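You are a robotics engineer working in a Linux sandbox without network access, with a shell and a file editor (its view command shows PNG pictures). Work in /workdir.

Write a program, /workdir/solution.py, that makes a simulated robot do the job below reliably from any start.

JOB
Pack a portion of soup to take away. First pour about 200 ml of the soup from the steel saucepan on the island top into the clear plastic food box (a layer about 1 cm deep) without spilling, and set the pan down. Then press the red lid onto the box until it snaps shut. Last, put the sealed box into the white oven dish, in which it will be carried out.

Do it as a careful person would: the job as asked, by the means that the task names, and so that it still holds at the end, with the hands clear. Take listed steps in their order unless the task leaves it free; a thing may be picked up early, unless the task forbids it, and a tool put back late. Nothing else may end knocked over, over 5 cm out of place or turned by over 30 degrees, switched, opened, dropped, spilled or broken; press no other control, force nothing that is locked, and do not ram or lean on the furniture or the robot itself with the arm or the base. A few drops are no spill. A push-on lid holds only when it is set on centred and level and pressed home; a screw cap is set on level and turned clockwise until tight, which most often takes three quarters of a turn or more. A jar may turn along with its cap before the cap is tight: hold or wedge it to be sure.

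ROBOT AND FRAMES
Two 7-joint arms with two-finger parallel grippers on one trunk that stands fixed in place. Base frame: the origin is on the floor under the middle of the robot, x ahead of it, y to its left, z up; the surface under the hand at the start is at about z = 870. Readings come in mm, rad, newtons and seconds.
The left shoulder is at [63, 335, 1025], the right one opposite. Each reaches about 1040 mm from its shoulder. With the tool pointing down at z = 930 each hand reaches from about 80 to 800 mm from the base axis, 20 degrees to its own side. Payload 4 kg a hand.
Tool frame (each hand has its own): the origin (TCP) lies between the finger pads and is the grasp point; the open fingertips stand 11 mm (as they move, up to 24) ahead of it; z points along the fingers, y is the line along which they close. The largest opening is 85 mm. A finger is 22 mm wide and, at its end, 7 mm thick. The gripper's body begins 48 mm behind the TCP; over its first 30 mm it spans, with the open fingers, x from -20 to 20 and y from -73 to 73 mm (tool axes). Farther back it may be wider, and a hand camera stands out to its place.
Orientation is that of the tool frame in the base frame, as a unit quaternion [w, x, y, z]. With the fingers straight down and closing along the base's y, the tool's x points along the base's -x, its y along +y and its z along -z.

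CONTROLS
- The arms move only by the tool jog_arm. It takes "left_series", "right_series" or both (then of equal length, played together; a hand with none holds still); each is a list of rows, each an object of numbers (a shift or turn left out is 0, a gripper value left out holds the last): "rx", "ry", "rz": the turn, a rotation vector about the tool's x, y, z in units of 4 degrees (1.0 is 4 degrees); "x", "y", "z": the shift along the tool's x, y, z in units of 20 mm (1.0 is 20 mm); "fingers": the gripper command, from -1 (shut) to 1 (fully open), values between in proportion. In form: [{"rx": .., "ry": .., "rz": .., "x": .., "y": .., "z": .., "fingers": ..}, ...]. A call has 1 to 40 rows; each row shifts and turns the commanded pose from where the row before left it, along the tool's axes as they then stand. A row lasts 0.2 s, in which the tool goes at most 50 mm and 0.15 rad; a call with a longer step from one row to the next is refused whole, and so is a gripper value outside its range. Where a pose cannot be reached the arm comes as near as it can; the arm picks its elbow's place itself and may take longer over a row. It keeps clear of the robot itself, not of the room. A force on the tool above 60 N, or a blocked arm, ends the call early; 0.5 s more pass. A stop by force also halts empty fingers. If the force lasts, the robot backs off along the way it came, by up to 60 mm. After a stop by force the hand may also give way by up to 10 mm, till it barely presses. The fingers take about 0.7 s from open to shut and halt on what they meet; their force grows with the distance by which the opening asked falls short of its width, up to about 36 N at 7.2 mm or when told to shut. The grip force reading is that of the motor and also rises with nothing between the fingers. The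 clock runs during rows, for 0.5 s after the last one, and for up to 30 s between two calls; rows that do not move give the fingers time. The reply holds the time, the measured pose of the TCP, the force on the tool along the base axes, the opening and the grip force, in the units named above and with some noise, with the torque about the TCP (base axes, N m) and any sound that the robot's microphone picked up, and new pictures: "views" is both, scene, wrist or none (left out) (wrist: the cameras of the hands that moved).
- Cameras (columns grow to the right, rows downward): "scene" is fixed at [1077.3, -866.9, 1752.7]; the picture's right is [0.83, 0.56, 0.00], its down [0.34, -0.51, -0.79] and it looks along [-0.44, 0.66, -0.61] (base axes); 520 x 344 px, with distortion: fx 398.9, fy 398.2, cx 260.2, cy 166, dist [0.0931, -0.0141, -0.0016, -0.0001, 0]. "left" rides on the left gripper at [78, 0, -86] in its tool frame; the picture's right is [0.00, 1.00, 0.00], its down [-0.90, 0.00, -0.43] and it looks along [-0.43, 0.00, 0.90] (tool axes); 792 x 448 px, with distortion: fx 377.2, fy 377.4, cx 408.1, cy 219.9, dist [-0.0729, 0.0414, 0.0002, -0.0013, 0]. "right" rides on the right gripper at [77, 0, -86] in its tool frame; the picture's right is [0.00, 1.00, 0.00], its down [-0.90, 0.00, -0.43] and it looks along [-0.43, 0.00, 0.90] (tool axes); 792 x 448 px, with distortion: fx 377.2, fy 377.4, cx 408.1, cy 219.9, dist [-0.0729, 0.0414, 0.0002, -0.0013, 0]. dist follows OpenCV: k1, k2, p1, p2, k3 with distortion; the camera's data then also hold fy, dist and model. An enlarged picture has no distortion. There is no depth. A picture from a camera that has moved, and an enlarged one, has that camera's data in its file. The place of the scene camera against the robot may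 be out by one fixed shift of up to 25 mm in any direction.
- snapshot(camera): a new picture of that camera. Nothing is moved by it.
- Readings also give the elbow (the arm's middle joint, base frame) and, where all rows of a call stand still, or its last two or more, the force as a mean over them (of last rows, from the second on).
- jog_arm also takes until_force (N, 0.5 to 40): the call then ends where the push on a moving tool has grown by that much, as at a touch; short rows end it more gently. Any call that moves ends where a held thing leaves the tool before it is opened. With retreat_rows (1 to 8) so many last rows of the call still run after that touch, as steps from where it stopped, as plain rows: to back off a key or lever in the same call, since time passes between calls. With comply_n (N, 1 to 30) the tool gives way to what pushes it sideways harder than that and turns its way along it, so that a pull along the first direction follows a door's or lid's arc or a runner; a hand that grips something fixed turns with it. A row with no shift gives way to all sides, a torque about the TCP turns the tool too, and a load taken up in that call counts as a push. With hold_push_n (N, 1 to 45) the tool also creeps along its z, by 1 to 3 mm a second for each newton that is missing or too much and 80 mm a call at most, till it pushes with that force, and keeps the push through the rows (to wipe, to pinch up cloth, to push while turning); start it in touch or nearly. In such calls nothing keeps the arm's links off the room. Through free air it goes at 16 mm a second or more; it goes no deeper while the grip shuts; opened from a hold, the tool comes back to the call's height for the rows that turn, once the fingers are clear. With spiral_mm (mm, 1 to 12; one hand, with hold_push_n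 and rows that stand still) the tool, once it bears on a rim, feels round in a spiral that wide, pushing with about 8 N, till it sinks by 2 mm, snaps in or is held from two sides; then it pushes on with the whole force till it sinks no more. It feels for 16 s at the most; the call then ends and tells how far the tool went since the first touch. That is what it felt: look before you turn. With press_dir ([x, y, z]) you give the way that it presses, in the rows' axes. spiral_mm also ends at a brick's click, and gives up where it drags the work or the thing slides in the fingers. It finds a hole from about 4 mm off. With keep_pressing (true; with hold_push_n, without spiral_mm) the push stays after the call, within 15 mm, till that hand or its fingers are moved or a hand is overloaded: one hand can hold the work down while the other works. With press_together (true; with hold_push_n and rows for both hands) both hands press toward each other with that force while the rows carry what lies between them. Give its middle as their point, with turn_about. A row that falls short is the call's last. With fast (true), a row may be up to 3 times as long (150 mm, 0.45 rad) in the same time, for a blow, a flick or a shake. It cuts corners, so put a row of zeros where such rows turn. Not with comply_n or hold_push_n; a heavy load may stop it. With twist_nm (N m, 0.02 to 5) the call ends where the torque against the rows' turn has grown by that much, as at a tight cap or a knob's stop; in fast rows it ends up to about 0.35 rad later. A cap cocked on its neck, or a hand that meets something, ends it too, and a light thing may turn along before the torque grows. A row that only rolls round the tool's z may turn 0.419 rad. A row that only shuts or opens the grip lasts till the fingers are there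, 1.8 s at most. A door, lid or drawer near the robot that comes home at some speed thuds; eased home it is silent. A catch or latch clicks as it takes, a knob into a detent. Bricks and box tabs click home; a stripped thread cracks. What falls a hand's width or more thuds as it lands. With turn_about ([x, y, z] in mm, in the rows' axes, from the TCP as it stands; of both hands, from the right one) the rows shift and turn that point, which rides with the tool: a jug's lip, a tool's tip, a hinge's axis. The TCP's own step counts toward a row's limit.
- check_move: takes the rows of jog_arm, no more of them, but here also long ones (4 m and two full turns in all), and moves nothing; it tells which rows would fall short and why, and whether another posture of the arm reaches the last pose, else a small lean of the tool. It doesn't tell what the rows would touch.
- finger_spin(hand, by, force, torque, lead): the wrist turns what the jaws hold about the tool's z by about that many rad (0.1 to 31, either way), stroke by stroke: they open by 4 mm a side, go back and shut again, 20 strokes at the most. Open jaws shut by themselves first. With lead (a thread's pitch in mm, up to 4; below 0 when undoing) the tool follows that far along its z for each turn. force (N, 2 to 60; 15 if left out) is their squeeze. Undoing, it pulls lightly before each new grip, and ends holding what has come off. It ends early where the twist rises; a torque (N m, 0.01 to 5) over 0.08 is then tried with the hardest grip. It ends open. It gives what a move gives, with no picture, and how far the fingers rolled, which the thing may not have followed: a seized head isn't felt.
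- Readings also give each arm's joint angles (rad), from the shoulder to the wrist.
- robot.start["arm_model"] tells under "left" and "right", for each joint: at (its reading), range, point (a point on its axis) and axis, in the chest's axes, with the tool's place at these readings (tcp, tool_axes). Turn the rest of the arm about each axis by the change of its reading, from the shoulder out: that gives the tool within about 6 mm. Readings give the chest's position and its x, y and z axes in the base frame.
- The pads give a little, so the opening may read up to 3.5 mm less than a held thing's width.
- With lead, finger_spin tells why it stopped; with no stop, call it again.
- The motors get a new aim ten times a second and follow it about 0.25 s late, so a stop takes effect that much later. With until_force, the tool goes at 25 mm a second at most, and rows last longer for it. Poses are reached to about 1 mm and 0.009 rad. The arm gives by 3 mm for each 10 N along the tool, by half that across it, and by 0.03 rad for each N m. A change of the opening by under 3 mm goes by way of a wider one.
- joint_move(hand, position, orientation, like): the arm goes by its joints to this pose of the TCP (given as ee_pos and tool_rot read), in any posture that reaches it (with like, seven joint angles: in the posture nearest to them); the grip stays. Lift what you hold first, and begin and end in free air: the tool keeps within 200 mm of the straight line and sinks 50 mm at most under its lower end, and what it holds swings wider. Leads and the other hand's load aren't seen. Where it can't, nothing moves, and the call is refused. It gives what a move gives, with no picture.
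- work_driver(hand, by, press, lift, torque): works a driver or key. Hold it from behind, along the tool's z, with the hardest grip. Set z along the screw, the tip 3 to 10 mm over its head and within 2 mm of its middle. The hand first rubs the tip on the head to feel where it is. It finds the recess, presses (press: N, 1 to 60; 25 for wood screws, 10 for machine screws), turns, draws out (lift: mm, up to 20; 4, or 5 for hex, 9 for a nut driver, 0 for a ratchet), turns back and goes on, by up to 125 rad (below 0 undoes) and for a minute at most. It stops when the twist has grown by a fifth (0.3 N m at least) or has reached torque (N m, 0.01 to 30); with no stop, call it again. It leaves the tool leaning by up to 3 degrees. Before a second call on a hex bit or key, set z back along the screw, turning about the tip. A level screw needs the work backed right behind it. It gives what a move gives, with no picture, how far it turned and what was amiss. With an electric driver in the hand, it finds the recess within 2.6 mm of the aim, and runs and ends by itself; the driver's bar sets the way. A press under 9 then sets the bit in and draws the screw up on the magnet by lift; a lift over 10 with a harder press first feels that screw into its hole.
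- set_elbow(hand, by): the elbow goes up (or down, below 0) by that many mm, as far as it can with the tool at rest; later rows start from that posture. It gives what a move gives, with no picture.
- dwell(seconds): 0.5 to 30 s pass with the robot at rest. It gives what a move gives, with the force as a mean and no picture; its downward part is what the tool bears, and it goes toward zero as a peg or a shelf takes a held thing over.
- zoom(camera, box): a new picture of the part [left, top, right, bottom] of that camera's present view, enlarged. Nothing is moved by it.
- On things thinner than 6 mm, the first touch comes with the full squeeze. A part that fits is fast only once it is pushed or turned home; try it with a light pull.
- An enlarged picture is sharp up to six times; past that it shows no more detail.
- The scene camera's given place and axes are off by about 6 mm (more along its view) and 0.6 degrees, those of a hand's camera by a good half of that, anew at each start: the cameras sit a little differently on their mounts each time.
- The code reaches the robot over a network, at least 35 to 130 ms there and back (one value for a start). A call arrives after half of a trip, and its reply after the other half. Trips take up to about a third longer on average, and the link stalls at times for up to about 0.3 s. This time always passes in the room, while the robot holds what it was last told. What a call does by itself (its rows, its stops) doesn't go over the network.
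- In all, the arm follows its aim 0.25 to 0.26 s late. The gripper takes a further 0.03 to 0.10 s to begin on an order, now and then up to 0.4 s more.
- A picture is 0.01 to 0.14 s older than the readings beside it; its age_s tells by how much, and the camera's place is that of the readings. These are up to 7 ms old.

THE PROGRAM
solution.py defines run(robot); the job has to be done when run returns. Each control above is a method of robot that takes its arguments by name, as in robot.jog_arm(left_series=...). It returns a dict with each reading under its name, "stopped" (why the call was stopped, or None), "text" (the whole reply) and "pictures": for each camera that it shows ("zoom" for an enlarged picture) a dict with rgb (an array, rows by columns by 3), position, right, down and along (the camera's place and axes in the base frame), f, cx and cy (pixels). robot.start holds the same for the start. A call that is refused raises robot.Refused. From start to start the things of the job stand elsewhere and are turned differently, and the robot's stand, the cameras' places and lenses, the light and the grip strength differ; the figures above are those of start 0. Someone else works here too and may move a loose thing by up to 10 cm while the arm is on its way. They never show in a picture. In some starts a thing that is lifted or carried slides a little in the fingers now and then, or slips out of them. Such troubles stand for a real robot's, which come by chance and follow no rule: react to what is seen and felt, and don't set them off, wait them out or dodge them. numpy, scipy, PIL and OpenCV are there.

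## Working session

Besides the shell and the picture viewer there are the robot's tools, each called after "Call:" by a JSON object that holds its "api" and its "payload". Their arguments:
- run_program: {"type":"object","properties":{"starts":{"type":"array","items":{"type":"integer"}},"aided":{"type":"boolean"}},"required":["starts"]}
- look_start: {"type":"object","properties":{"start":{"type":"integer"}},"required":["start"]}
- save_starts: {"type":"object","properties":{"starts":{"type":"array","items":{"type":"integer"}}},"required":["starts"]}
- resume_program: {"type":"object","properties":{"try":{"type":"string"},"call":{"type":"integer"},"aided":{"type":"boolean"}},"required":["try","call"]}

Start 0 reads:
time: 0.0
left_ee_pos: [361.8, 104.0, 1141.5]
left_tool_rot: [0.0, 0.0, 1.0, 0.0]
left_contact_force: [-0.3, -0.7, -0.2]
left_torque: [0.01, 0.02, 0.0]
left_gripper_width: 85.3
left_finger_force: 0.0
left_joint angles: [0.548, 0.154, -0.112, 1.386, 0.017, 1.604, 2.484]
left_elbow: [113.4, 300.9, 1442.6]
right_ee_pos: [402.0, -223.4, 1141.8]
right_tool_rot: [0.0, 0.0, 1.0, 0.0]
right_contact_force: [0.4, -0.1, 0.4]
right_torque: [0.03, 0.02, 0.0]
right_gripper_width: 85.0
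right_finger_force: 0.1
right_joint angles: [-0.588, 0.253, -1.161, 1.415, 0.23, 1.621, 2.592]
right_elbow: [135.9, -392.2, 1433.0]
chest position: [0.0, 0.0, 1024.8]
chest axes: [[1.0, 0.0, 0.0], [0.0, 1.0, 0.0], [0.0, 0.0, 1.0]]
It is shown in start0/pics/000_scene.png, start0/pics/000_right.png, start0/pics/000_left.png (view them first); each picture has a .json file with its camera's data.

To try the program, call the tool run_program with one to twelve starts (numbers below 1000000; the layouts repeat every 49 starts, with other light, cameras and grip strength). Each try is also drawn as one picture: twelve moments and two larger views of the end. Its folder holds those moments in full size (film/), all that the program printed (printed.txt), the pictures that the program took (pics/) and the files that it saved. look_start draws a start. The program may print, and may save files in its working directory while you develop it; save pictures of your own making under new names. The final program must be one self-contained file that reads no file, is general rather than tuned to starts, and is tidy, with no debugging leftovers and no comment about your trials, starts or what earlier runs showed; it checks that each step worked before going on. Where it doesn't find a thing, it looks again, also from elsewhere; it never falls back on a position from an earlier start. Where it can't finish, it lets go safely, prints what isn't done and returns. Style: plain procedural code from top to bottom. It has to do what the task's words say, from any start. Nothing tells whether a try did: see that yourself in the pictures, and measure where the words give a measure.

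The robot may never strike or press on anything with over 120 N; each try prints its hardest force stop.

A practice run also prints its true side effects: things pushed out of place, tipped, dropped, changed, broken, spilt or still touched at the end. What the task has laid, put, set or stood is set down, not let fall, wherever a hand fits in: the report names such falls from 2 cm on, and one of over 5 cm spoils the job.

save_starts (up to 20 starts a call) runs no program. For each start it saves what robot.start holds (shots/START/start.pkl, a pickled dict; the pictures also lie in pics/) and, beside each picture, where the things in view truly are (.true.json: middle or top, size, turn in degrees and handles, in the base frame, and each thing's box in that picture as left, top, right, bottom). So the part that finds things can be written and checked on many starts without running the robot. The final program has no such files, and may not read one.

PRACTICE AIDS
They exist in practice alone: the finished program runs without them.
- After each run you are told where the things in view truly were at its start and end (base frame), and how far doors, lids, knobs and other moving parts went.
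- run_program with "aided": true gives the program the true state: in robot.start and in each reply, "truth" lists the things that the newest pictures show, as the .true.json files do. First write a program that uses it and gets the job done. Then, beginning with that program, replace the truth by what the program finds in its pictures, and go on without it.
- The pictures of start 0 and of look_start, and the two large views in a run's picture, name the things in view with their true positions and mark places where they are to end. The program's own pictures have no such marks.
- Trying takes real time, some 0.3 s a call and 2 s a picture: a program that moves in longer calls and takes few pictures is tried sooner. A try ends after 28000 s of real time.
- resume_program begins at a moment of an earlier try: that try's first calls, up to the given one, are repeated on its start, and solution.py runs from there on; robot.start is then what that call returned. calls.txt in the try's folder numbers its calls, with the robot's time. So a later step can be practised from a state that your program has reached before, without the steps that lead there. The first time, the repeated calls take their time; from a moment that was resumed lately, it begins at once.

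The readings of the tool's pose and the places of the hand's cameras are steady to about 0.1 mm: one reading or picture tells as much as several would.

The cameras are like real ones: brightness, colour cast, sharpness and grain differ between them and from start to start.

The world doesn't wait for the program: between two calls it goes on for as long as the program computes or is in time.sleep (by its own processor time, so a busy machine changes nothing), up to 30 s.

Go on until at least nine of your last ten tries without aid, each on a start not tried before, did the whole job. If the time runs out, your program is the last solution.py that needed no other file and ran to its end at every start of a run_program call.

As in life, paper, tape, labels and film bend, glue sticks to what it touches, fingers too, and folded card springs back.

```bash
cd /workdir; ls -laR . | head -50; cat start0/pics/*.json; nproc; free -g; python3 -V; pip list 2>/dev/null
```

```text
.:
total 16
drwxr-xr-x  4 agent agent 4096 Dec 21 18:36 .
drwxr-xr-x 22 root  root  4096 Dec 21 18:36 ..
drwxr-xr-x  2 agent agent 4096 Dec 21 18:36 pics
drwxr-xr-x  3 agent agent 4096 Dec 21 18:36 start0

./pics:
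total 8
drwxr-xr-x 2 agent agent 4096 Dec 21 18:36 .
drwxr-xr-x 4 agent agent 4096 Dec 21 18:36 ..

./start0:
total 12
drwxr-xr-x 3 agent agent 4096 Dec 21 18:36 .
drwxr-xr-x 4 agent agent 4096 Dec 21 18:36 ..
drwxr-xr-x 2 agent agent 4096 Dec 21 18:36 pics

./start0/pics:
total 928
drwxr-xr-x 2 agent agent   4096 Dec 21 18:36 .
drwxr-xr-x 3 agent agent   4096 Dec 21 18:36 ..
-rw-r--r-- 1 agent agent    272 Jan  1  1970 000_left.json
-rw-r--r-- 1 agent agent 338441 Jan  1  1970 000_left.png
-rw-r--r-- 1 agent agent    269 Jan  1  1970 000_right.json
-rw-r--r-- 1 agent agent 360380 Jan  1  1970 000_right.png
-rw-r--r-- 1 agent agent    277 Jan  1  1970 000_scene.json
-rw-r--r-- 1 agent agent 225930 Jan  1  1970 000_scene.png
{"position": [284.4, 103.7, 1228.1], "right": [0.0007, 1.0, 0.0004], "down": [0.9025, -0.0008, 0.4308], "along": [0.4308, 0.0001, -0.9025], "f": 377.2, "cx": 408.1, "cy": 219.9, "fy": 377.4, "dist": [-0.0729, 0.0414, 0.0002, -0.0013, 0], "model": "radial", "age_s": 0.103}{"position": [324.8, -222.9, 1227.8], "right": [0.001, 1.0, 0.001], "down": [0.9024, -0.0012, 0.431], "along": [0.431, 0.0005, -0.9024], "f": 377.2, "cx": 408.1, "cy": 219.9, "fy": 377.4, "dist": [-0.0729, 0.0414, 0.0002, -0.0013, 0], "model": "radial", "age_s": 0.108}{"position": [1077.3, -866.9, 1752.7], "right": [0.8297, 0.5582, 0.0], "down": [0.3398, -0.5051, -0.7934], "along": [-0.4428, 0.6583, -0.6087], "f": 398.9, "cx": 260.2, "cy": 166.0, "fy": 398.2, "dist": [0.0931, -0.0141, -0.0016, -0.0001, 0], "model": "radial", "age_s": 0.092}2
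               total        used        free      shared  buff/cache   available
Mem:               3           0           3           0           0           3
Swap:              0           0           0
Python 3.13.15
```

View /workdir/start0/pics/000_scene.png

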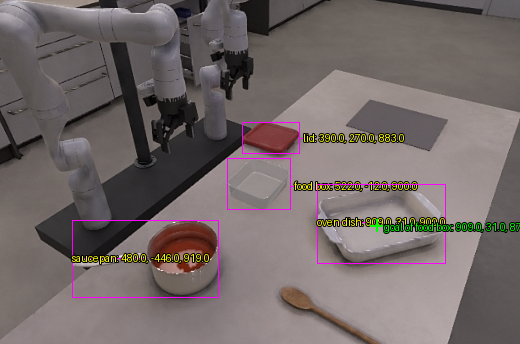

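View /workdir/start0/pics/000_right.png

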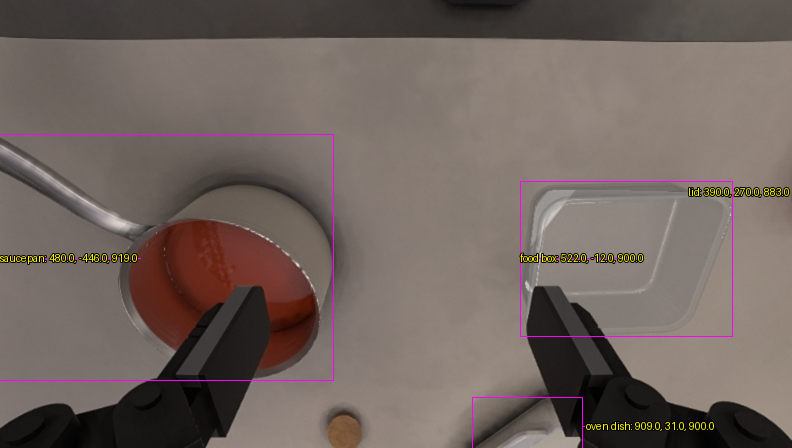

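View /workdir/start0/pics/000_left.png

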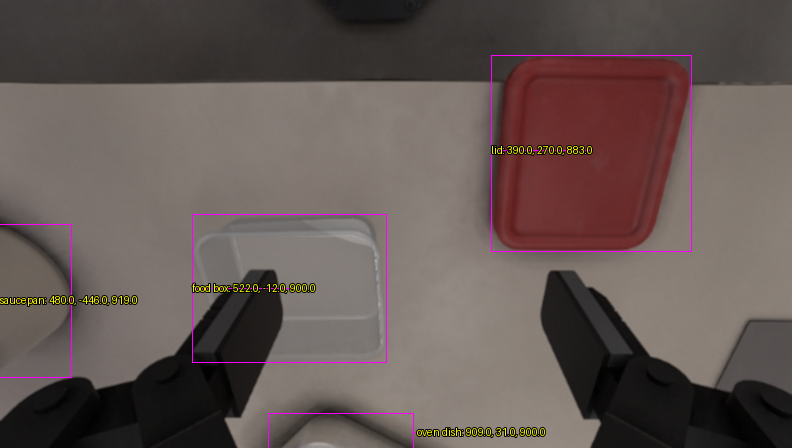

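Call:
{"api": "save_starts", "payload": {"starts": [0,1,2,3,4,5,6,7,8,9,10,11,12,13,14,15,16,17,18,19]}}

```text
shots/0: start.pkl, pics/000_scene.true.json, pics/000_right.true.json, pics/000_left.true.json
shots/1: start.pkl, pics/000_scene.true.json, pics/000_right.true.json, pics/000_left.true.json
shots/2: start.pkl, pics/000_scene.true.json, pics/000_right.true.json, pics/000_left.true.json
shots/3: start.pkl, pics/000_scene.true.json, pics/000_right.true.json, pics/000_left.true.json
shots/4: start.pkl, pics/000_scene.true.json, pics/000_right.true.json, pics/000_left.true.json
shots/5: start.pkl, pics/000_scene.true.json, pics/000_right.true.json, pics/000_left.true.json
shots/6: start.pkl, pics/000_scene.true.json, pics/000_right.true.json, pics/000_left.true.json
shots/7: start.pkl, pics/000_scene.true.json, pics/000_right.true.json, pics/000_left.true.json
shots/8: start.pkl, pics/000_scene.true.json, pics/000_right.true.json, pics/000_left.true.json
shots/9: start.pkl, pics/000_scene.true.json, pics/000_right.true.json, pics/000_left.true.json
shots/10: start.pkl, pics/000_scene.true.json, pics/000_right.true.json, pics/000_left.true.json
shots/11: start.pkl, pics/000_scene.true.json, pics/000_right.true.json, pics/000_left.true.json
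shots/12: start.pkl, pics/000_scene.true.json, pics/000_right.true.json, pics/000_left.true.json
shots/13: start.pkl, pics/000_scene.true.json, pics/000_right.true.json, pics/000_left.true.json
shots/14: start.pkl, pics/000_scene.true.json, pics/000_right.true.json, pics/000_left.true.json
shots/15: start.pkl, pics/000_scene.true.json, pics/000_right.true.json, pics/000_left.true.json
shots/16: start.pkl, pics/000_scene.true.json, pics/000_right.true.json, pics/000_left.true.json
shots/17: start.pkl, pics/000_scene.true.json, pics/000_right.true.json, pics/000_left.true.json
shots/18: start.pkl, pics/000_scene.true.json, pics/000_right.true.json, pics/000_left.true.json
shots/19: start.pkl, pics/000_scene.true.json, pics/000_right.true.json, pics/000_left.true.json
```

```bash
cd /workdir; cat shots/0/pics/000_scene.true.json; echo; cat shots/1/pics/000_scene.true.json; echo; ls shots/0 shots/0/pics; python3 -c "
import pickle
d=pickle.load(open('shots/0/start.pkl','rb'))
for k,v in d.items():
    if k=='pictures':
        for c,p in v.items(): print(c,{a:(b if a!='rgb' else b.shape) for a,b in p.items()})
    else: print(k,':',v)
"; python3 -c "
import numpy, scipy, cv2, PIL; print(numpy.__version__, scipy.__version__, cv2.__version__, PIL.__version__)
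import matplotlib"
```

```text
{"time_s": 0.0, "things": [{"name": "saucepan", "centre": [480.0, -446.0, 919.0], "size": [344.0, 178.0, 97.0], "yaw": -134.0, "tilt": 0, "foot_top_z": [870.0, 967.0], "handles": [[404.0, -524.0, 955.0]], "box": [72, 220, 218, 297]}, {"name": "food box", "centre": [522.0, -12.0, 900.0], "size": [177.0, 157.0, 61.0], "yaw": -88.0, "tilt": 0, "foot_top_z": [870.0, 931.0], "box": [227, 158, 290, 209]}, {"name": "oven dish", "centre": [909.0, 31.0, 900.0], "size": [350.0, 220.0, 60.0], "yaw": -129.0, "tilt": 0, "foot_top_z": [870.0, 930.0], "handles": [[1014.0, 161.0, 926.0], [804.0, -99.0, 926.0]], "box": [317, 184, 445, 263]}, {"name": "lid", "centre": [390.0, 270.0, 883.0], "size": [185.0, 165.0, 17.0], "yaw": 180.0, "tilt": 4, "foot_top_z": [869.0, 897.0], "box": [242, 122, 299, 153]}]}
{"time_s": 0.0, "things": [{"name": "saucepan", "centre": [504.0, -523.0, 919.0], "size": [344.0, 178.0, 97.0], "yaw": -65.0, "tilt": 0, "foot_top_z": [870.0, 967.0], "handles": [[551.0, -622.0, 955.0]], "box": [70, 193, 186, 268]}, {"name": "food box", "centre": [355.0, -144.0, 900.0], "size": [177.0, 157.0, 61.0], "yaw": 74.0, "tilt": 0, "foot_top_z": [870.0, 931.0], "box": [202, 159, 258, 200]}, {"name": "oven dish", "centre": [843.0, -1.0, 900.0], "size": [350.0, 220.0, 60.0], "yaw": -54.0, "tilt": 0, "foot_top_z": [870.0, 930.0], "handles": [[744.0, 133.0, 926.0], [942.0, -136.0, 926.0]], "box": [305, 202, 403, 300]}, {"name": "lid", "centre": [340.0, 220.0, 883.0], "size": [185.0, 165.0, 17.0], "yaw": 180.0, "tilt": 4, "foot_top_z": [869.0, 897.0], "box": [282, 142, 338, 171]}]}
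shots/0:
pics
start.pkl

shots/0/pics:
000_left.json
000_left.png
000_left.true.json
000_right.json
000_right.png
000_right.true.json
000_scene.json
000_scene.png
000_scene.true.json
stopped : None
text : time: 0.0
left_ee_pos: [361.8, 104.0, 1141.5]
left_tool_rot: [0.0, 0.0, 1.0, 0.0]
left_contact_force: [-0.3, -0.7, -0.2]
left_torque: [0.01, 0.02, 0.0]
left_gripper_width: 85.3
left_finger_force: 0.0
left_joint angles: [0.548, 0.154, -0.112, 1.386, 0.017, 1.604, 2.484]
left_elbow: [113.4, 300.9, 1442.6]
right_ee_pos: [402.0, -223.4, 1141.8]
right_tool_rot: [0.0, 0.0, 1.0, 0.0]
right_contact_force: [0.4, -0.1, 0.4]
right_torque: [0.03, 0.02, 0.0]
right_gripper_width: 85.0
right_finger_force: 0.1
right_joint angles: [-0.588, 0.253, -1.161, 1.415, 0.23, 1.621, 2.592]
right_elbow: [135.9, -392.2, 1433.0]
chest position: [0.0, 0.0, 1024.8]
chest axes: [[1.0, 0.0, 0.0], [0.0, 1.0, 0.0], [0.0, 0.0, 1.0]]
time : 0.0
left_ee_pos : [361.8, 104.0, 1141.5]
left_tool_rot : [0.0, 0.0, 1.0, 0.0]
left_contact_force : [-0.3, -0.7, -0.2]
left_torque : [0.01, 0.02, 0.0]
left_gripper_width : 85.3
left_finger_force : 0.0
left_joint angles : [0.548, 0.154, -0.112, 1.386, 0.017, 1.604, 2.484]
left_elbow : [113.4, 300.9, 1442.6]
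right_ee_pos : [402.0, -223.4, 1141.8]
right_tool_rot : [0.0, 0.0, 1.0, 0.0]
right_contact_force : [0.4, -0.1, 0.4]
right_torque : [0.03, 0.02, 0.0]
right_gripper_width : 85.0
right_finger_force : 0.1
right_joint angles : [-0.588, 0.253, -1.161, 1.415, 0.23, 1.621, 2.592]
right_elbow : [135.9, -392.2, 1433.0]
chest position : [0.0, 0.0, 1024.8]
chest axes : [[1.0, 0.0, 0.0], [0.0, 1.0, 0.0], [0.0, 0.0, 1.0]]
scene {'position': array([1077.3, -866.9, 1752.7]), 'right': array([0.8297, 0.5582, 0.    ]), 'down': array([ 0.3398, -0.5051, -0.7934]), 'along': array([-0.4428,  0.6583, -0.6087]), 'f': 398.9, 'cx': 260.2, 'cy': 166.0, 'fy': 398.2, 'dist': array([ 0.0931, -0.0141, -0.0016, -0.0001,  0.    ]), 'model': 'radial', 'age_s': 0.092, 'rgb': (344, 520, 3)}
right {'position': array([ 324.8, -222.9, 1227.8]), 'right': array([0.001, 1.   , 0.001]), 'down': array([ 0.9024, -0.0012,  0.431 ]), 'along': array([ 4.310e-01,  5.000e-04, -9.024e-01]), 'f': 377.2, 'cx': 408.1, 'cy': 219.9, 'fy': 377.4, 'dist': array([-0.0729,  0.0414,  0.0002, -0.0013,  0.    ]), 'model': 'radial', 'age_s': 0.108, 'rgb': (448, 792, 3)}
left {'position': array([ 284.4,  103.7, 1228.1]), 'right': array([7.e-04, 1.e+00, 4.e-04]), 'down': array([ 9.025e-01, -8.000e-04,  4.308e-01]), 'along': array([ 4.308e-01,  1.000e-04, -9.025e-01]), 'f': 377.2, 'cx': 408.1, 'cy': 219.9, 'fy': 377.4, 'dist': array([-0.0729,  0.0414,  0.0002, -0.0013,  0.    ]), 'model': 'radial', 'age_s': 0.103, 'rgb': (448, 792, 3)}
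arm_model : {'left': {'at': [0.54873, 0.15341, -0.11135, 1.38562, 0.0171, 1.60343, 2.48343], 'range': [[-3.05433, 3.05433], [-2.19911, 2.19911], [-3.05433, 3.05433], [0.03491, 2.53073], [-3.05433, 3.05433], [-2.04204, 2.04204], [-3.05433, 3.05433]], 'point': [[60.0, 330.0, -128.4], [62.8, 334.6, 0.0], [93.6, 323.2, 207.9], [117.1, 301.4, 415.9], [278.0, 169.0, 422.8], [361.7, 104.1, 426.3], [361.6, 103.9, 258.8]], 'axis': [[0.0, 0.0, -1.0], [0.5216, 0.8532, 0.0], [0.1304, -0.0797, 0.9882], [0.6121, 0.7906, -0.017], [0.7907, -0.6114, 0.0327], [0.6117, 0.7911, 0.0], [0.0001, 0.0, -1.0]], 'slides': [False, False, False, False, False, False, False], 'tcp': [361.6, 103.9, 116.8], 'tool_axes': [[-1.0, 0.0, -0.0001], [0.0, 1.0, 0.0], [0.0001, 0.0, -1.0]]}, 'right': {'at': [-0.58748, 0.25237, -1.16082, 1.41564, 0.23126, 1.62141, 2.59216], 'range': [[-3.05433, 3.05433], [-2.19911, 2.19911], [-3.05433, 3.05433], [0.03491, 2.53073], [-3.05433, 3.05433], [-2.04204, 2.04204], [-3.05433, 3.05433]], 'point': [[60.0, -330.0, -128.4], [57.0, -334.5, 0.0], [97.2, -368.9, 203.7], [137.6, -392.8, 408.9], [311.9, -278.8, 421.0], [402.0, -223.4, 426.5], [402.0, -223.2, 259.0]], 'axis': [[0.0, 0.0, 1.0], [0.5543, 0.8323, 0.0], [-0.2078, 0.1384, -0.9683], [-0.5182, 0.824, 0.229], [-0.8518, -0.5214, -0.0513], [-0.5221, 0.8529, 0.0001], [-0.0005, -0.0004, 1.0]], 'slides': [False, False, False, False, False, False, False], 'tcp': [402.1, -223.2, 117.0], 'tool_axes': [[-1.0, 0.0002, -0.0005], [0.0002, 1.0, 0.0004], [0.0005, 0.0004, -1.0]]}}
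2.3.5 1.16.1 4.12.0 12.3.0Traceback (most recent call last):
  File "<string>", line 3, in <module>
    import matplotlib
ModuleNotFoundError: No module named 'matplotlib'
```

```bash
cd /workdir; mkdir -p view; cat > mont.py <<'E'
import sys, cv2, numpy as np
def mont(paths, out, cols=4, scale=1.0, labels=None):
    ims=[]
    for i,p in enumerate(paths):
        im=cv2.imread(p) if isinstance(p,str) else p.copy()
        im=cv2.resize(im,None,fx=scale,fy=scale,interpolation=cv2.INTER_AREA if scale<1 else cv2.INTER_CUBIC)
        if labels is not None or isinstance(p,str):
            cv2.putText(im,str(labels[i]) if labels is not None else p[-28:],(4,16),cv2.FONT_HERSHEY_SIMPLEX,0.5,(0,255,255),1)
        ims.append(im)
    h=max(i.shape[0] for i in ims); w=max(i.shape[1] for i in ims)
    rows=(len(ims)+cols-1)//cols
    M=np.zeros((rows*h,cols*w,3),np.uint8)
    for i,im in enumerate(ims):
        M[i//cols*h:i//cols*h+im.shape[0],i%cols*w:i%cols*w+im.shape[1]]=im
    cv2.imwrite(out,M)
if __name__=='__main__':
    mont(sys.argv[4:],sys.argv[1],int(sys.argv[2]),float(sys.argv[3]))
E
python3 mont.py view/a.png 4 1 $(for i in $(seq 0 19); do echo shots/$i/pics/000_scene.png; done)
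```

```text
(no output)
```

View /workdir/view/a.png

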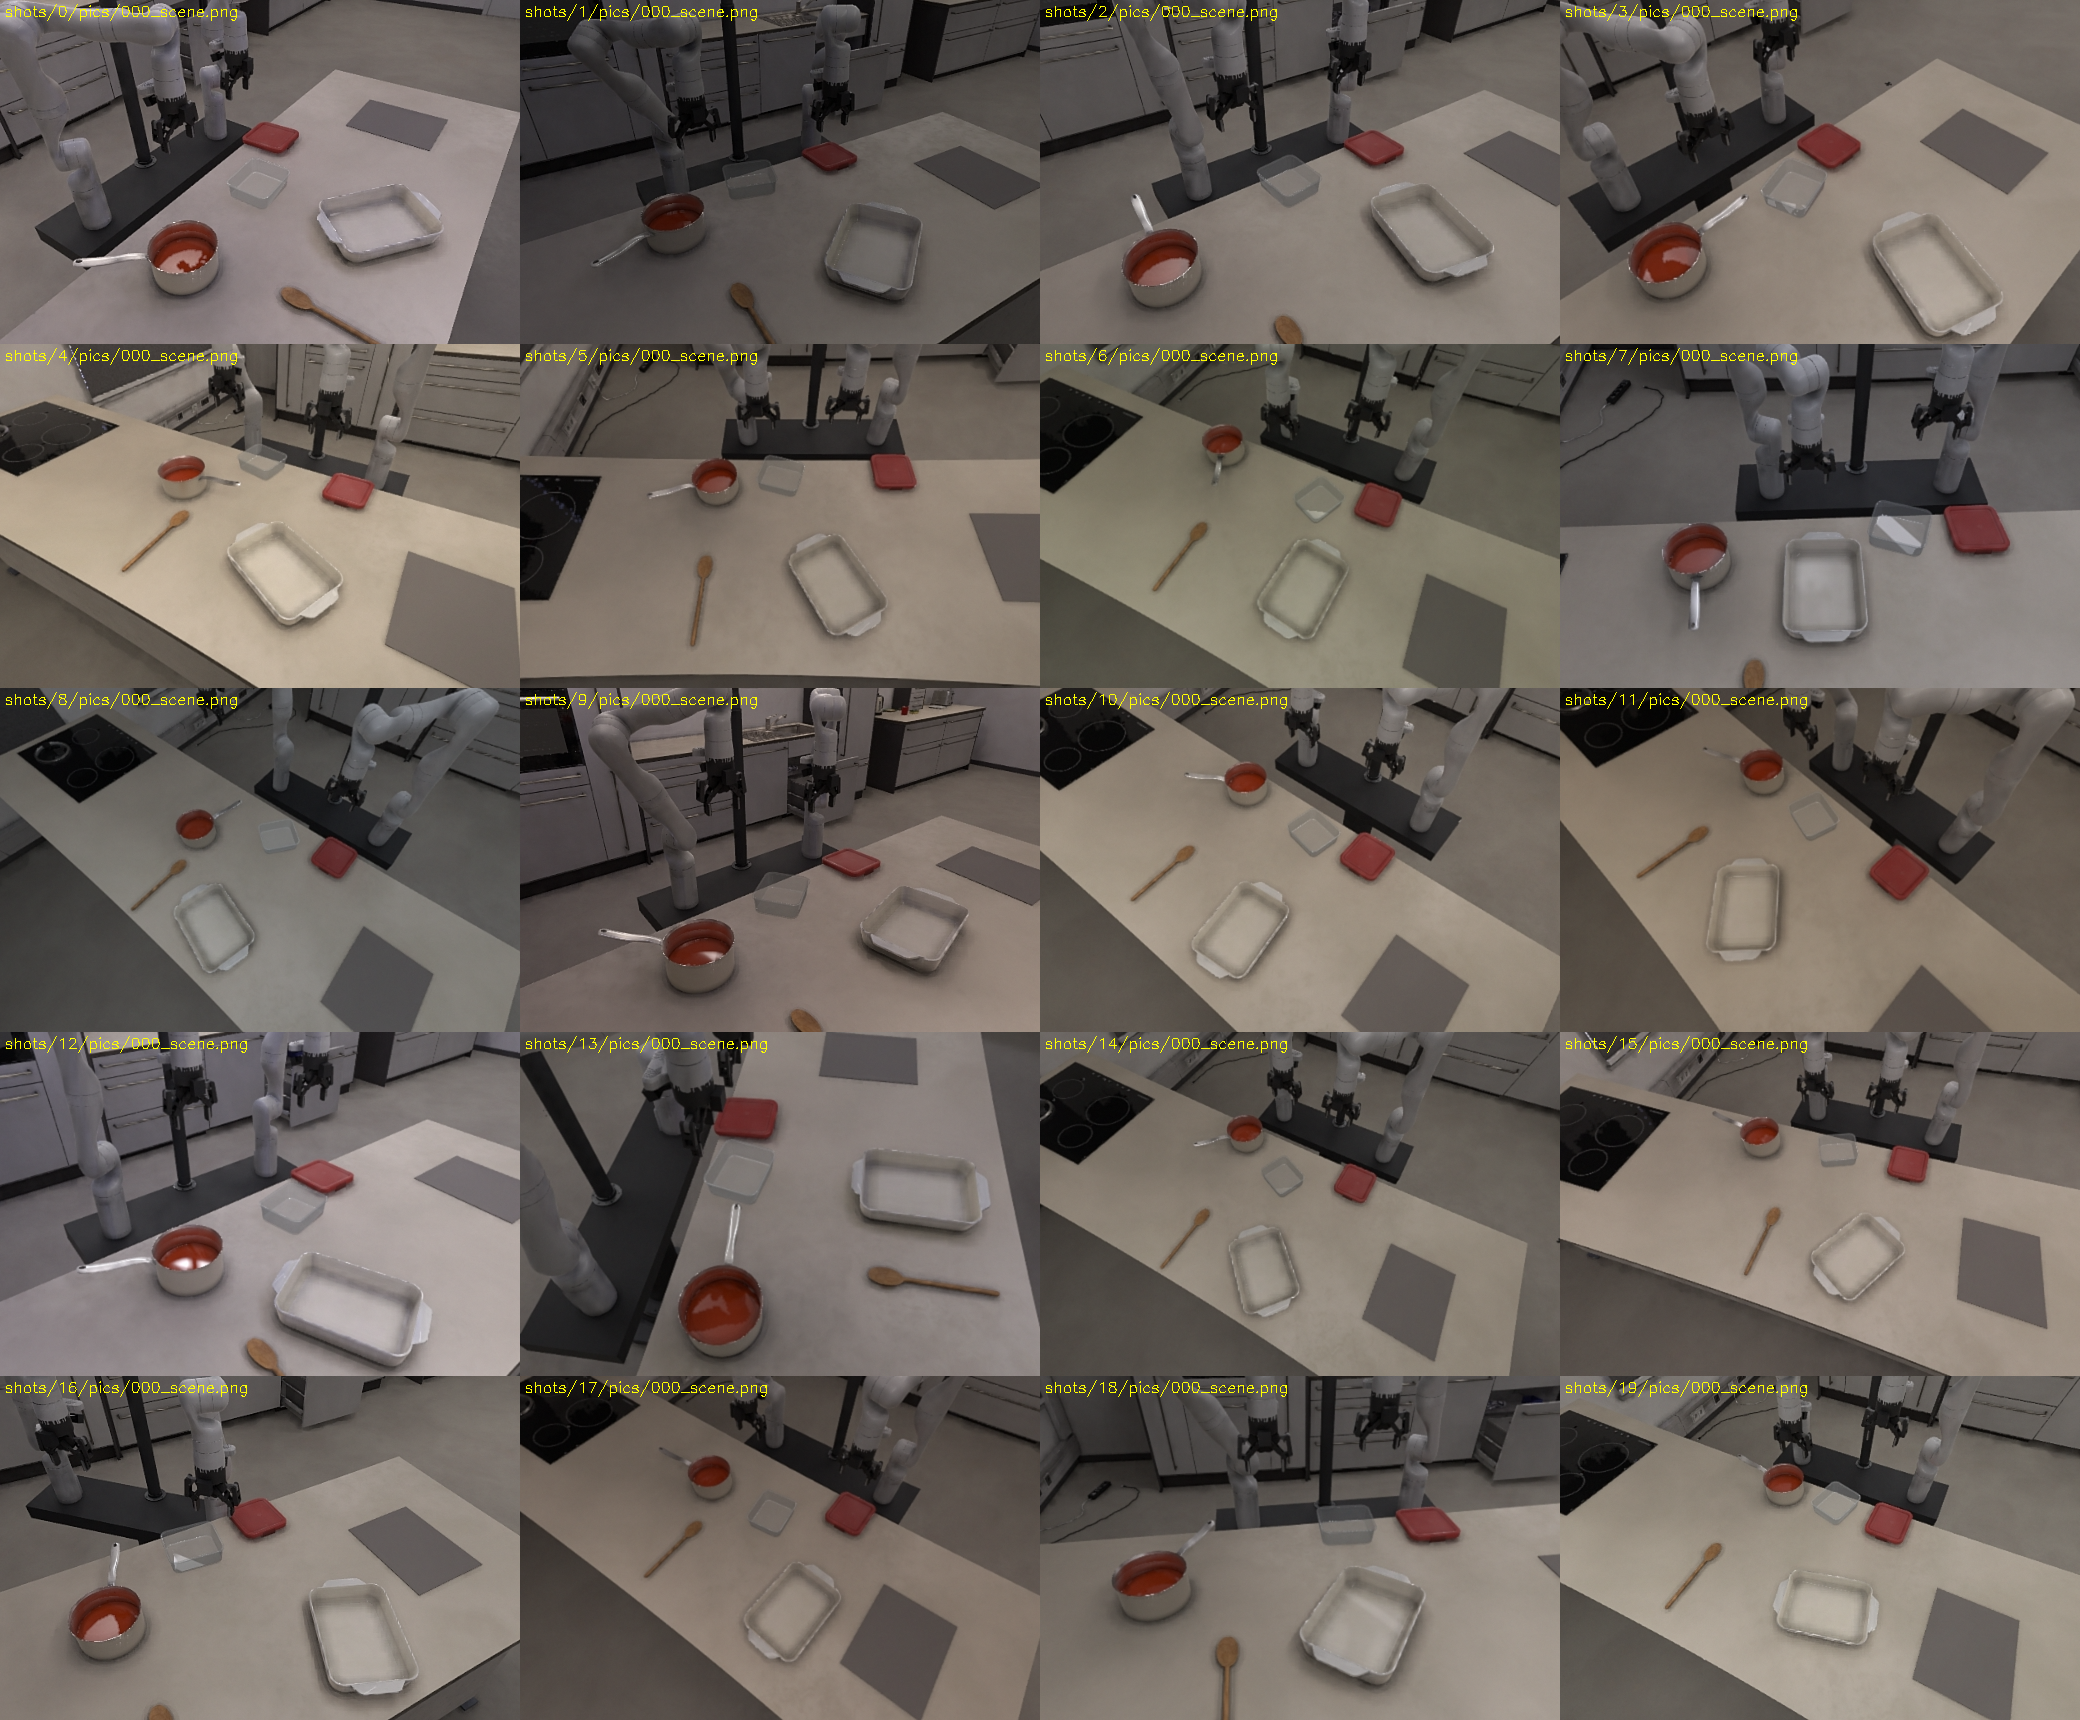

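Call:
{"api": "save_starts", "payload": {"starts": [20,21,22,23,24,25,26,27,28,29,30,31,32,33,34,35,36,37,38]}}

```text
shots/20: start.pkl, pics/000_scene.true.json, pics/000_right.true.json, pics/000_left.true.json
shots/21: start.pkl, pics/000_scene.true.json, pics/000_right.true.json, pics/000_left.true.json
shots/22: start.pkl, pics/000_scene.true.json, pics/000_right.true.json, pics/000_left.true.json
shots/23: start.pkl, pics/000_scene.true.json, pics/000_right.true.json, pics/000_left.true.json
shots/24: start.pkl, pics/000_scene.true.json, pics/000_right.true.json, pics/000_left.true.json
shots/25: start.pkl, pics/000_scene.true.json, pics/000_right.true.json, pics/000_left.true.json
shots/26: start.pkl, pics/000_scene.true.json, pics/000_right.true.json, pics/000_left.true.json
shots/27: start.pkl, pics/000_scene.true.json, pics/000_right.true.json, pics/000_left.true.json
shots/28: start.pkl, pics/000_scene.true.json, pics/000_right.true.json, pics/000_left.true.json
shots/29: start.pkl, pics/000_scene.true.json, pics/000_right.true.json, pics/000_left.true.json
shots/30: start.pkl, pics/000_scene.true.json, pics/000_right.true.json, pics/000_left.true.json
shots/31: start.pkl, pics/000_scene.true.json, pics/000_right.true.json, pics/000_left.true.json
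shots/32: start.pkl, pics/000_scene.true.json, pics/000_right.true.json, pics/000_left.true.json
shots/33: start.pkl, pics/000_scene.true.json, pics/000_right.true.json, pics/000_left.true.json
shots/34: start.pkl, pics/000_scene.true.json, pics/000_right.true.json, pics/000_left.true.json
shots/35: start.pkl, pics/000_scene.true.json, pics/000_right.true.json, pics/000_left.true.json
shots/36: start.pkl, pics/000_scene.true.json, pics/000_right.true.json, pics/000_left.true.json
shots/37: start.pkl, pics/000_scene.true.json, pics/000_right.true.json, pics/000_left.true.json
shots/38: start.pkl, pics/000_scene.true.json, pics/000_right.true.json, pics/000_left.true.json
```

```bash
cd /workdir; cat > tab.py <<'E'
import json,glob,pickle,numpy as np,os
for s in sorted(int(x) for x in os.listdir('shots')):
    T={}
    for f in glob.glob(f'shots/{s}/pics/*.true.json'):
        for t in json.load(open(f))['things']: T[t['name']]=t
    d=pickle.load(open(f'shots/{s}/start.pkl','rb'))
    o=f'{s:3d} '
    for n in ['saucepan','food box','lid','oven dish']:
        t=T.get(n)
        if t: o+=f"{n[:4]} {t['centre'][0]:4.0f} {t['centre'][1]:4.0f} y{t['yaw']:4.0f} "+(f"t{t['tilt']} z{t['foot_top_z'][0]:.0f} {t['size']}" if n=='lid' else '')+'| '
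    p=T['saucepan']; h=np.array(p['handles'][0])-p['centre']
    o+=f" hdl {np.degrees(np.arctan2(h[1],h[0])):5.0f} z0 {p['foot_top_z'][0]} L{np.round(d['left_ee_pos'])} R{np.round(d['right_ee_pos'])} {[k for k in T if k not in ['saucepan','food box','lid','oven dish']]}"
    print(o)
E
python3 tab.py
```

```text
  0 sauc  480 -446 y-134 | food  522  -12 y -88 | lid  390  270 y 180 t4 z869 [185.0, 165.0, 17.0]| oven  909   31 y-129 |  hdl  -134 z0 870.0 L[ 362.  104. 1142.] R[ 402. -223. 1142.] []
  1 sauc  504 -523 y -65 | food  355 -144 y  74 | lid  340  220 y 180 t4 z869 [185.0, 165.0, 17.0]| oven  843   -1 y -54 |  hdl   -65 z0 870.0 L[ 540.   63. 1142.] R[ 426. -337. 1142.] []
  2 sauc  397 -564 y 178 | food  353 -113 y-174 | lid  340  270 y 180 t4 z869 [185.0, 165.0, 17.0]| oven  750   97 y -11 |  hdl   178 z0 870.0 L[ 362.  103. 1188.] R[ 366. -278. 1192.] []
  3 sauc  490 -285 y  90 | food  520   41 y -71 | lid  440  270 y 180 t4 z869 [185.0, 165.0, 17.0]| oven  984  112 y 162 |  hdl    91 z0 870.0 L[ 346.  146. 1223.] R[ 432. -158. 1142.] []
  4 sauc  612 -237 y  94 | food  351 -111 y-100 | lid  340  270 y 180 t4 z869 [185.0, 165.0, 17.0]| oven  821  216 y  65 |  hdl    94 z0 870.0 L[ 427.  169. 1142.] R[ 395. -235. 1142.] []
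  5 sauc  516 -492 y -66 | food  438 -155 y  74 | lid  390  320 y 180 t4 z869 [185.0, 165.0, 17.0]| oven  894   33 y  29 |  hdl   -66 z0 870.0 L[ 369.   75. 1142.] R[ 398. -230. 1142.] []
  6 sauc  505 -433 y  26 | food  496   39 y -23 | lid  390  270 y 180 t4 z869 [185.0, 165.0, 17.0]| oven  849  142 y  -6 |  hdl    26 z0 870.0 L[ 356.  121. 1208.] R[ 430. -162. 1142.] []
  7 sauc  573 -510 y   7 | food  400   78 y-110 | lid  390  320 y 180 t4 z869 [185.0, 165.0, 17.0]| oven  599 -164 y 178 |  hdl     7 z0 870.0 L[ 347.  146. 1222.] R[ 414. -200. 1142.] []
  8 sauc  616 -355 y 162 | food  474  -48 y 141 | lid  390  220 y 180 t4 z869 [185.0, 165.0, 17.0]| oven  977    5 y-105 |  hdl   162 z0 870.0 L[ 349.  141. 1168.] R[ 294. -590. 1187.] []
  9 sauc  474 -566 y-136 | food  430 -157 y 125 | lid  390  220 y 180 t4 z869 [185.0, 165.0, 17.0]| oven  789   47 y -77 |  hdl  -136 z0 870.0 L[ 372.   59. 1142.] R[ 343. -306. 1211.] []
 10 sauc  532 -401 y -54 | food  499   44 y  79 | lid  440  270 y 180 t4 z869 [185.0, 165.0, 17.0]| oven  974  101 y   6 |  hdl   -54 z0 870.0 L[ 327.  186. 1206.] R[ 352. -133. 1184.] []
 11 sauc  500 -500 y -62 | food  458 -122 y  76 | lid  390  270 y 180 t4 z869 [185.0, 165.0, 17.0]| oven  883  -16 y-133 |  hdl   -62 z0 870.0 L[ 369.   74. 1180.] R[ 376. -265. 1142.] []
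 12 sauc  493 -374 y-109 | food  498   86 y 102 | lid  390  320 y 180 t4 z869 [185.0, 165.0, 17.0]| oven  866  -76 y-154 |  hdl  -109 z0 870.0 L[ 392.  240. 1182.] R[ 344. -152. 1205.] []
 13 sauc  417 -298 y  95 | food  375   27 y-101 | lid  340  270 y 180 t4 z869 [185.0, 165.0, 17.0]| oven  856   42 y  -1 |  hdl    95 z0 870.0 L[ 354.  128. 1164.] R[ 353. -130. 1198.] []
 14 sauc  481 -392 y -36 | food  541  -50 y-114 | lid  390  270 y 180 t4 z869 [185.0, 165.0, 17.0]| oven  956  104 y-131 |  hdl   -36 z0 870.0 L[ 357.  119. 1204.] R[ 354. -127. 1199.] []
 15 sauc  463 -551 y -98 | food  430 -104 y 113 | lid  390  220 y 180 t4 z869 [185.0, 165.0, 17.0]| oven  898  113 y 149 |  hdl   -98 z0 870.0 L[ 372.   58. 1142.] R[ 409. -211. 1142.] []
 16 sauc  611  226 y-156 | food  346  353 y -52 | lid  120  502 y-135 t4 z869 [185.0, 165.0, 17.0]| oven  535  901 y  22 |  hdl  -156 z0 870.0 L[ 417.  468. 1142.] R[ 375.   29. 1171.] []
 17 sauc  565 -394 y -83 | food  546    9 y   7 | lid  340  270 y 180 t4 z869 [185.0, 165.0, 17.0]| oven  832  306 y 175 |  hdl   -83 z0 870.0 L[ 388.  248. 1142.] R[ 425. -176. 1141.] []
 18 sauc  502 -527 y 146 | food  342  -10 y -93 | lid  340  270 y 180 t4 z869 [185.0, 165.0, 17.0]| oven  752  -56 y -37 |  hdl   146 z0 870.0 L[ 371.   62. 1180.] R[ 381. -258. 1142.] []
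 19 sauc  411 -301 y -97 | food  408   30 y -15 | lid  390  270 y 180 t4 z869 [185.0, 165.0, 17.0]| oven  852  193 y 104 |  hdl   -97 z0 870.0 L[ 342.  156. 1224.] R[ 439. -137. 1142.] []
 20 sauc  513 -483 y-133 | food  431  -53 y  57 | lid  390  270 y 180 t4 z869 [185.0, 165.0, 17.0]| oven  895  -58 y   5 |  hdl  -132 z0 870.0 L[ 366.   85. 1189.] R[ 340. -162. 1196.] []
 21 sauc  570 -653 y-154 | food  741 -214 y-180 | lid  440  270 y 180 t4 z869 [185.0, 165.0, 17.0]| oven  726  125 y  83 |  hdl  -154 z0 870.0 L[ 372.   55. 1142.] R[ 385. -252. 1197.] []
 22 sauc  636 -491 y-155 | food  681  -57 y  95 | lid  390  220 y 180 t4 z869 [185.0, 165.0, 17.0]| oven  881  260 y-152 |  hdl  -155 z0 870.0 L[ 363.   98. 1142.] R[ 300. -580. 1142.] []
 23 sauc  375 -612 y-106 | food  398 -288 y  30 | lid  340  270 y 180 t4 z869 [185.0, 165.0, 17.0]| oven  799 -135 y -25 |  hdl  -106 z0 870.0 L[ 460.    5. 1172.] R[ 437. -450. 1142.] []
 24 sauc  558 -402 y 172 | food  458 -158 y -92 | lid  440  220 y 180 t4 z869 [185.0, 165.0, 17.0]| oven  957 -223 y 172 |  hdl   172 z0 870.0 L[ 365.   89. 1195.] R[ 282. -249. 1254.] []
 25 sauc  551 -659 y  12 | food  548 -239 y -80 | lid  440  220 y 180 t4 z869 [185.0, 165.0, 17.0]| oven  850  -28 y  10 |  hdl    12 z0 870.0 L[ 460.    4. 1142.] R[ 341. -308. 1229.] []
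 26 sauc  604 -289 y  -5 | food  502   -2 y 159 | lid  390  270 y 180 t4 z869 [185.0, 165.0, 17.0]| oven  910  286 y-124 |  hdl    -5 z0 870.0 L[ 334.  173. 1189.] R[ 333. -549. 1142.] []
 27 sauc  551 -351 y -28 | food  431   91 y -91 | lid  390  320 y 180 t4 z869 [185.0, 165.0, 17.0]| oven  848  104 y -58 |  hdl   -28 z0 870.0 L[ 374.  268. 1200.] R[ 368.  -79. 1166.] []
 28 sauc  514 -247 y  31 | food  532   49 y -57 | lid  390  270 y 180 t4 z869 [185.0, 165.0, 17.0]| oven  955   66 y-139 |  hdl    32 z0 870.0 L[ 330.  181. 1226.] R[ 360. -109. 1184.] []
 29 sauc  485 -548 y 137 | food  501  -79 y  16 | lid  390  270 y 180 t4 z869 [185.0, 165.0, 17.0]| oven  882   87 y  13 |  hdl   137 z0 870.0 L[ 360.  109. 1142.] R[ 369. -274. 1201.] []
 30 sauc  550 -429 y -63 | food  485   31 y 174 | lid  440  270 y 180 t4 z869 [185.0, 165.0, 17.0]| oven 1009    5 y  64 |  hdl   -63 z0 870.0 L[ 342.  157. 1164.] R[ 358. -115. 1191.] []
 31 sauc  503 -477 y -19 | food  489   19 y 123 | lid  390  270 y 180 t4 z869 [185.0, 165.0, 17.0]| oven  833 -136 y-170 |  hdl   -19 z0 870.0 L[ 358.  117. 1177.] R[ 393. -239. 1164.] []
 32 sauc  638 -328 y   3 | food  559  -45 y 112 | lid  440  270 y 180 t4 z869 [185.0, 165.0, 17.0]| oven  960  250 y-172 |  hdl     3 z0 870.0 L[ 423.  180. 1142.] R[ 316. -567. 1164.] []
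 33 sauc  439 -481 y -28 | food  535   31 y  24 | lid  340  270 y 180 t4 z869 [185.0, 165.0, 17.0]| oven  918  -75 y 119 |  hdl   -28 z0 870.0 L[ 360.  108. 1142.] R[ 323. -193. 1230.] []
 34 sauc  520 -585 y -93 | food  513   54 y-105 | lid  340  270 y 180 t4 z869 [185.0, 165.0, 17.0]| oven  776   57 y  77 |  hdl   -93 z0 870.0 L[ 342.  158. 1223.] R[ 348. -143. 1165.] []
 35 sauc  605 -429 y-178 | food  609  -60 y 100 | lid  440  220 y 180 t4 z869 [185.0, 165.0, 17.0]| oven  957  -94 y 166 |  hdl  -177 z0 870.0 L[ 359.  113. 1171.] R[ 394. -236. 1185.] []
 36 sauc  621 -551 y-103 | food  485  -10 y-171 | lid  340  270 y 180 t4 z869 [185.0, 165.0, 17.0]| oven  796  234 y-119 |  hdl  -103 z0 870.0 L[ 339.  164. 1220.] R[ 350. -139. 1168.] []
 37 sauc  548 -320 y  46 | food  513   -4 y 156 | lid  390  270 y 180 t4 z869 [185.0, 165.0, 17.0]| oven  948  212 y  33 |  hdl    45 z0 870.0 L[ 418.  191. 1162.] R[ 323. -561. 1189.] []
 38 sauc  445 -297 y -90 | food  540  100 y -51 | lid  440  320 y 180 t4 z869 [185.0, 165.0, 17.0]| oven  883  255 y-147 |  hdl   -90 z0 870.0 L[ 308.  216. 1216.] R[ 363.  -98. 1170.] []
```

Call:
{"api": "save_starts", "payload": {"starts": [39,40,41,42,43,44,45,46,47,48]}}

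```text
shots/39: start.pkl, pics/000_scene.true.json, pics/000_right.true.json, pics/000_left.true.json
shots/40: start.pkl, pics/000_scene.true.json, pics/000_right.true.json, pics/000_left.true.json
shots/41: start.pkl, pics/000_scene.true.json, pics/000_right.true.json, pics/000_left.true.json
shots/42: start.pkl, pics/000_scene.true.json, pics/000_right.true.json, pics/000_left.true.json
shots/43: start.pkl, pics/000_scene.true.json, pics/000_right.true.json, pics/000_left.true.json
shots/44: start.pkl, pics/000_scene.true.json, pics/000_right.true.json, pics/000_left.true.json
shots/45: start.pkl, pics/000_scene.true.json, pics/000_right.true.json, pics/000_left.true.json
shots/46: start.pkl, pics/000_scene.true.json, pics/000_right.true.json, pics/000_left.true.json
shots/47: start.pkl, pics/000_scene.true.json, pics/000_right.true.json, pics/000_left.true.json
shots/48: start.pkl, pics/000_scene.true.json, pics/000_right.true.json, pics/000_left.true.json
```

```bash
cd /workdir; python3 tab.py | tail -10; python3 mont.py view/a.png 5 0.8 $(for i in $(seq 20 48); do echo shots/$i/pics/000_scene.png; done)
```

```text
 39 sauc  492 -405 y  -5 | food  487 -166 y 165 | lid  390  270 y 180 t4 z869 [185.0, 165.0, 17.0]| oven  844  -85 y 159 |  hdl    -5 z0 870.0 L[ 371.   64. 1142.] R[ 286. -244. 1254.] []
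 40 sauc  626 -429 y-109 | food  435  102 y-136 | lid  390  320 y 180 t4 z869 [185.0, 165.0, 17.0]| oven  906   79 y-165 |  hdl  -109 z0 870.0 L[ 344.  151. 1191.] R[ 367.  -83. 1184.] []
 41 sauc  476 -449 y-118 | food  379  -82 y 175 | lid  340  320 y 180 t4 z869 [185.0, 165.0, 17.0]| oven  849   52 y -58 |  hdl  -118 z0 870.0 L[ 368.   76. 1142.] R[ 389. -245. 1142.] []
 42 sauc  549 -334 y 164 | food  395   -1 y  77 | lid  390  270 y 180 t4 z869 [185.0, 165.0, 17.0]| oven  810  185 y -39 |  hdl   164 z0 870.0 L[ 334.  174. 1177.] R[ 352. -132. 1174.] []
 43 sauc  507 -408 y  21 | food  419  -18 y -35 | lid  340  320 y 180 t4 z869 [185.0, 165.0, 17.0]| oven  914   45 y 117 |  hdl    21 z0 870.0 L[ 348.  143. 1209.] R[ 428. -169. 1142.] []
 44 sauc  367 -361 y  79 | food  444    5 y -64 | lid  340  270 y 180 t4 z869 [185.0, 165.0, 17.0]| oven  791   40 y  78 |  hdl    78 z0 870.0 L[ 349.  142. 1204.] R[ 327. -187. 1230.] []
 45 sauc  693 -512 y -68 | food  625  194 y -37 | lid  340  270 y 180 t4 z869 [185.0, 165.0, 17.0]| oven  969   60 y  34 |  hdl   -68 z0 870.0 L[ 386.  250. 1142.] R[ 362. -102. 1142.] []
 46 sauc  491 -522 y-171 | food  405 -227 y -86 | lid  390  270 y 180 t4 z869 [185.0, 165.0, 17.0]| oven  860  -52 y 106 |  hdl  -171 z0 870.0 L[ 458.   35. 1142.] R[ 382. -386. 1142.] []
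 47 sauc  536 -384 y-122 | food  471  -65 y 164 | lid  390  220 y 180 t4 z869 [185.0, 165.0, 17.0]| oven  882  125 y  36 |  hdl  -122 z0 870.0 L[ 362.  103. 1196.] R[ 429. -165. 1142.] []
 48 sauc  740 -583 y -18 | food  440  -13 y  87 | lid  390  270 y 180 t4 z869 [185.0, 165.0, 17.0]| oven  844  -82 y 150 |  hdl   -18 z0 870.0 L[ 366.   86. 1142.] R[ 277. -600. 1142.] []
```

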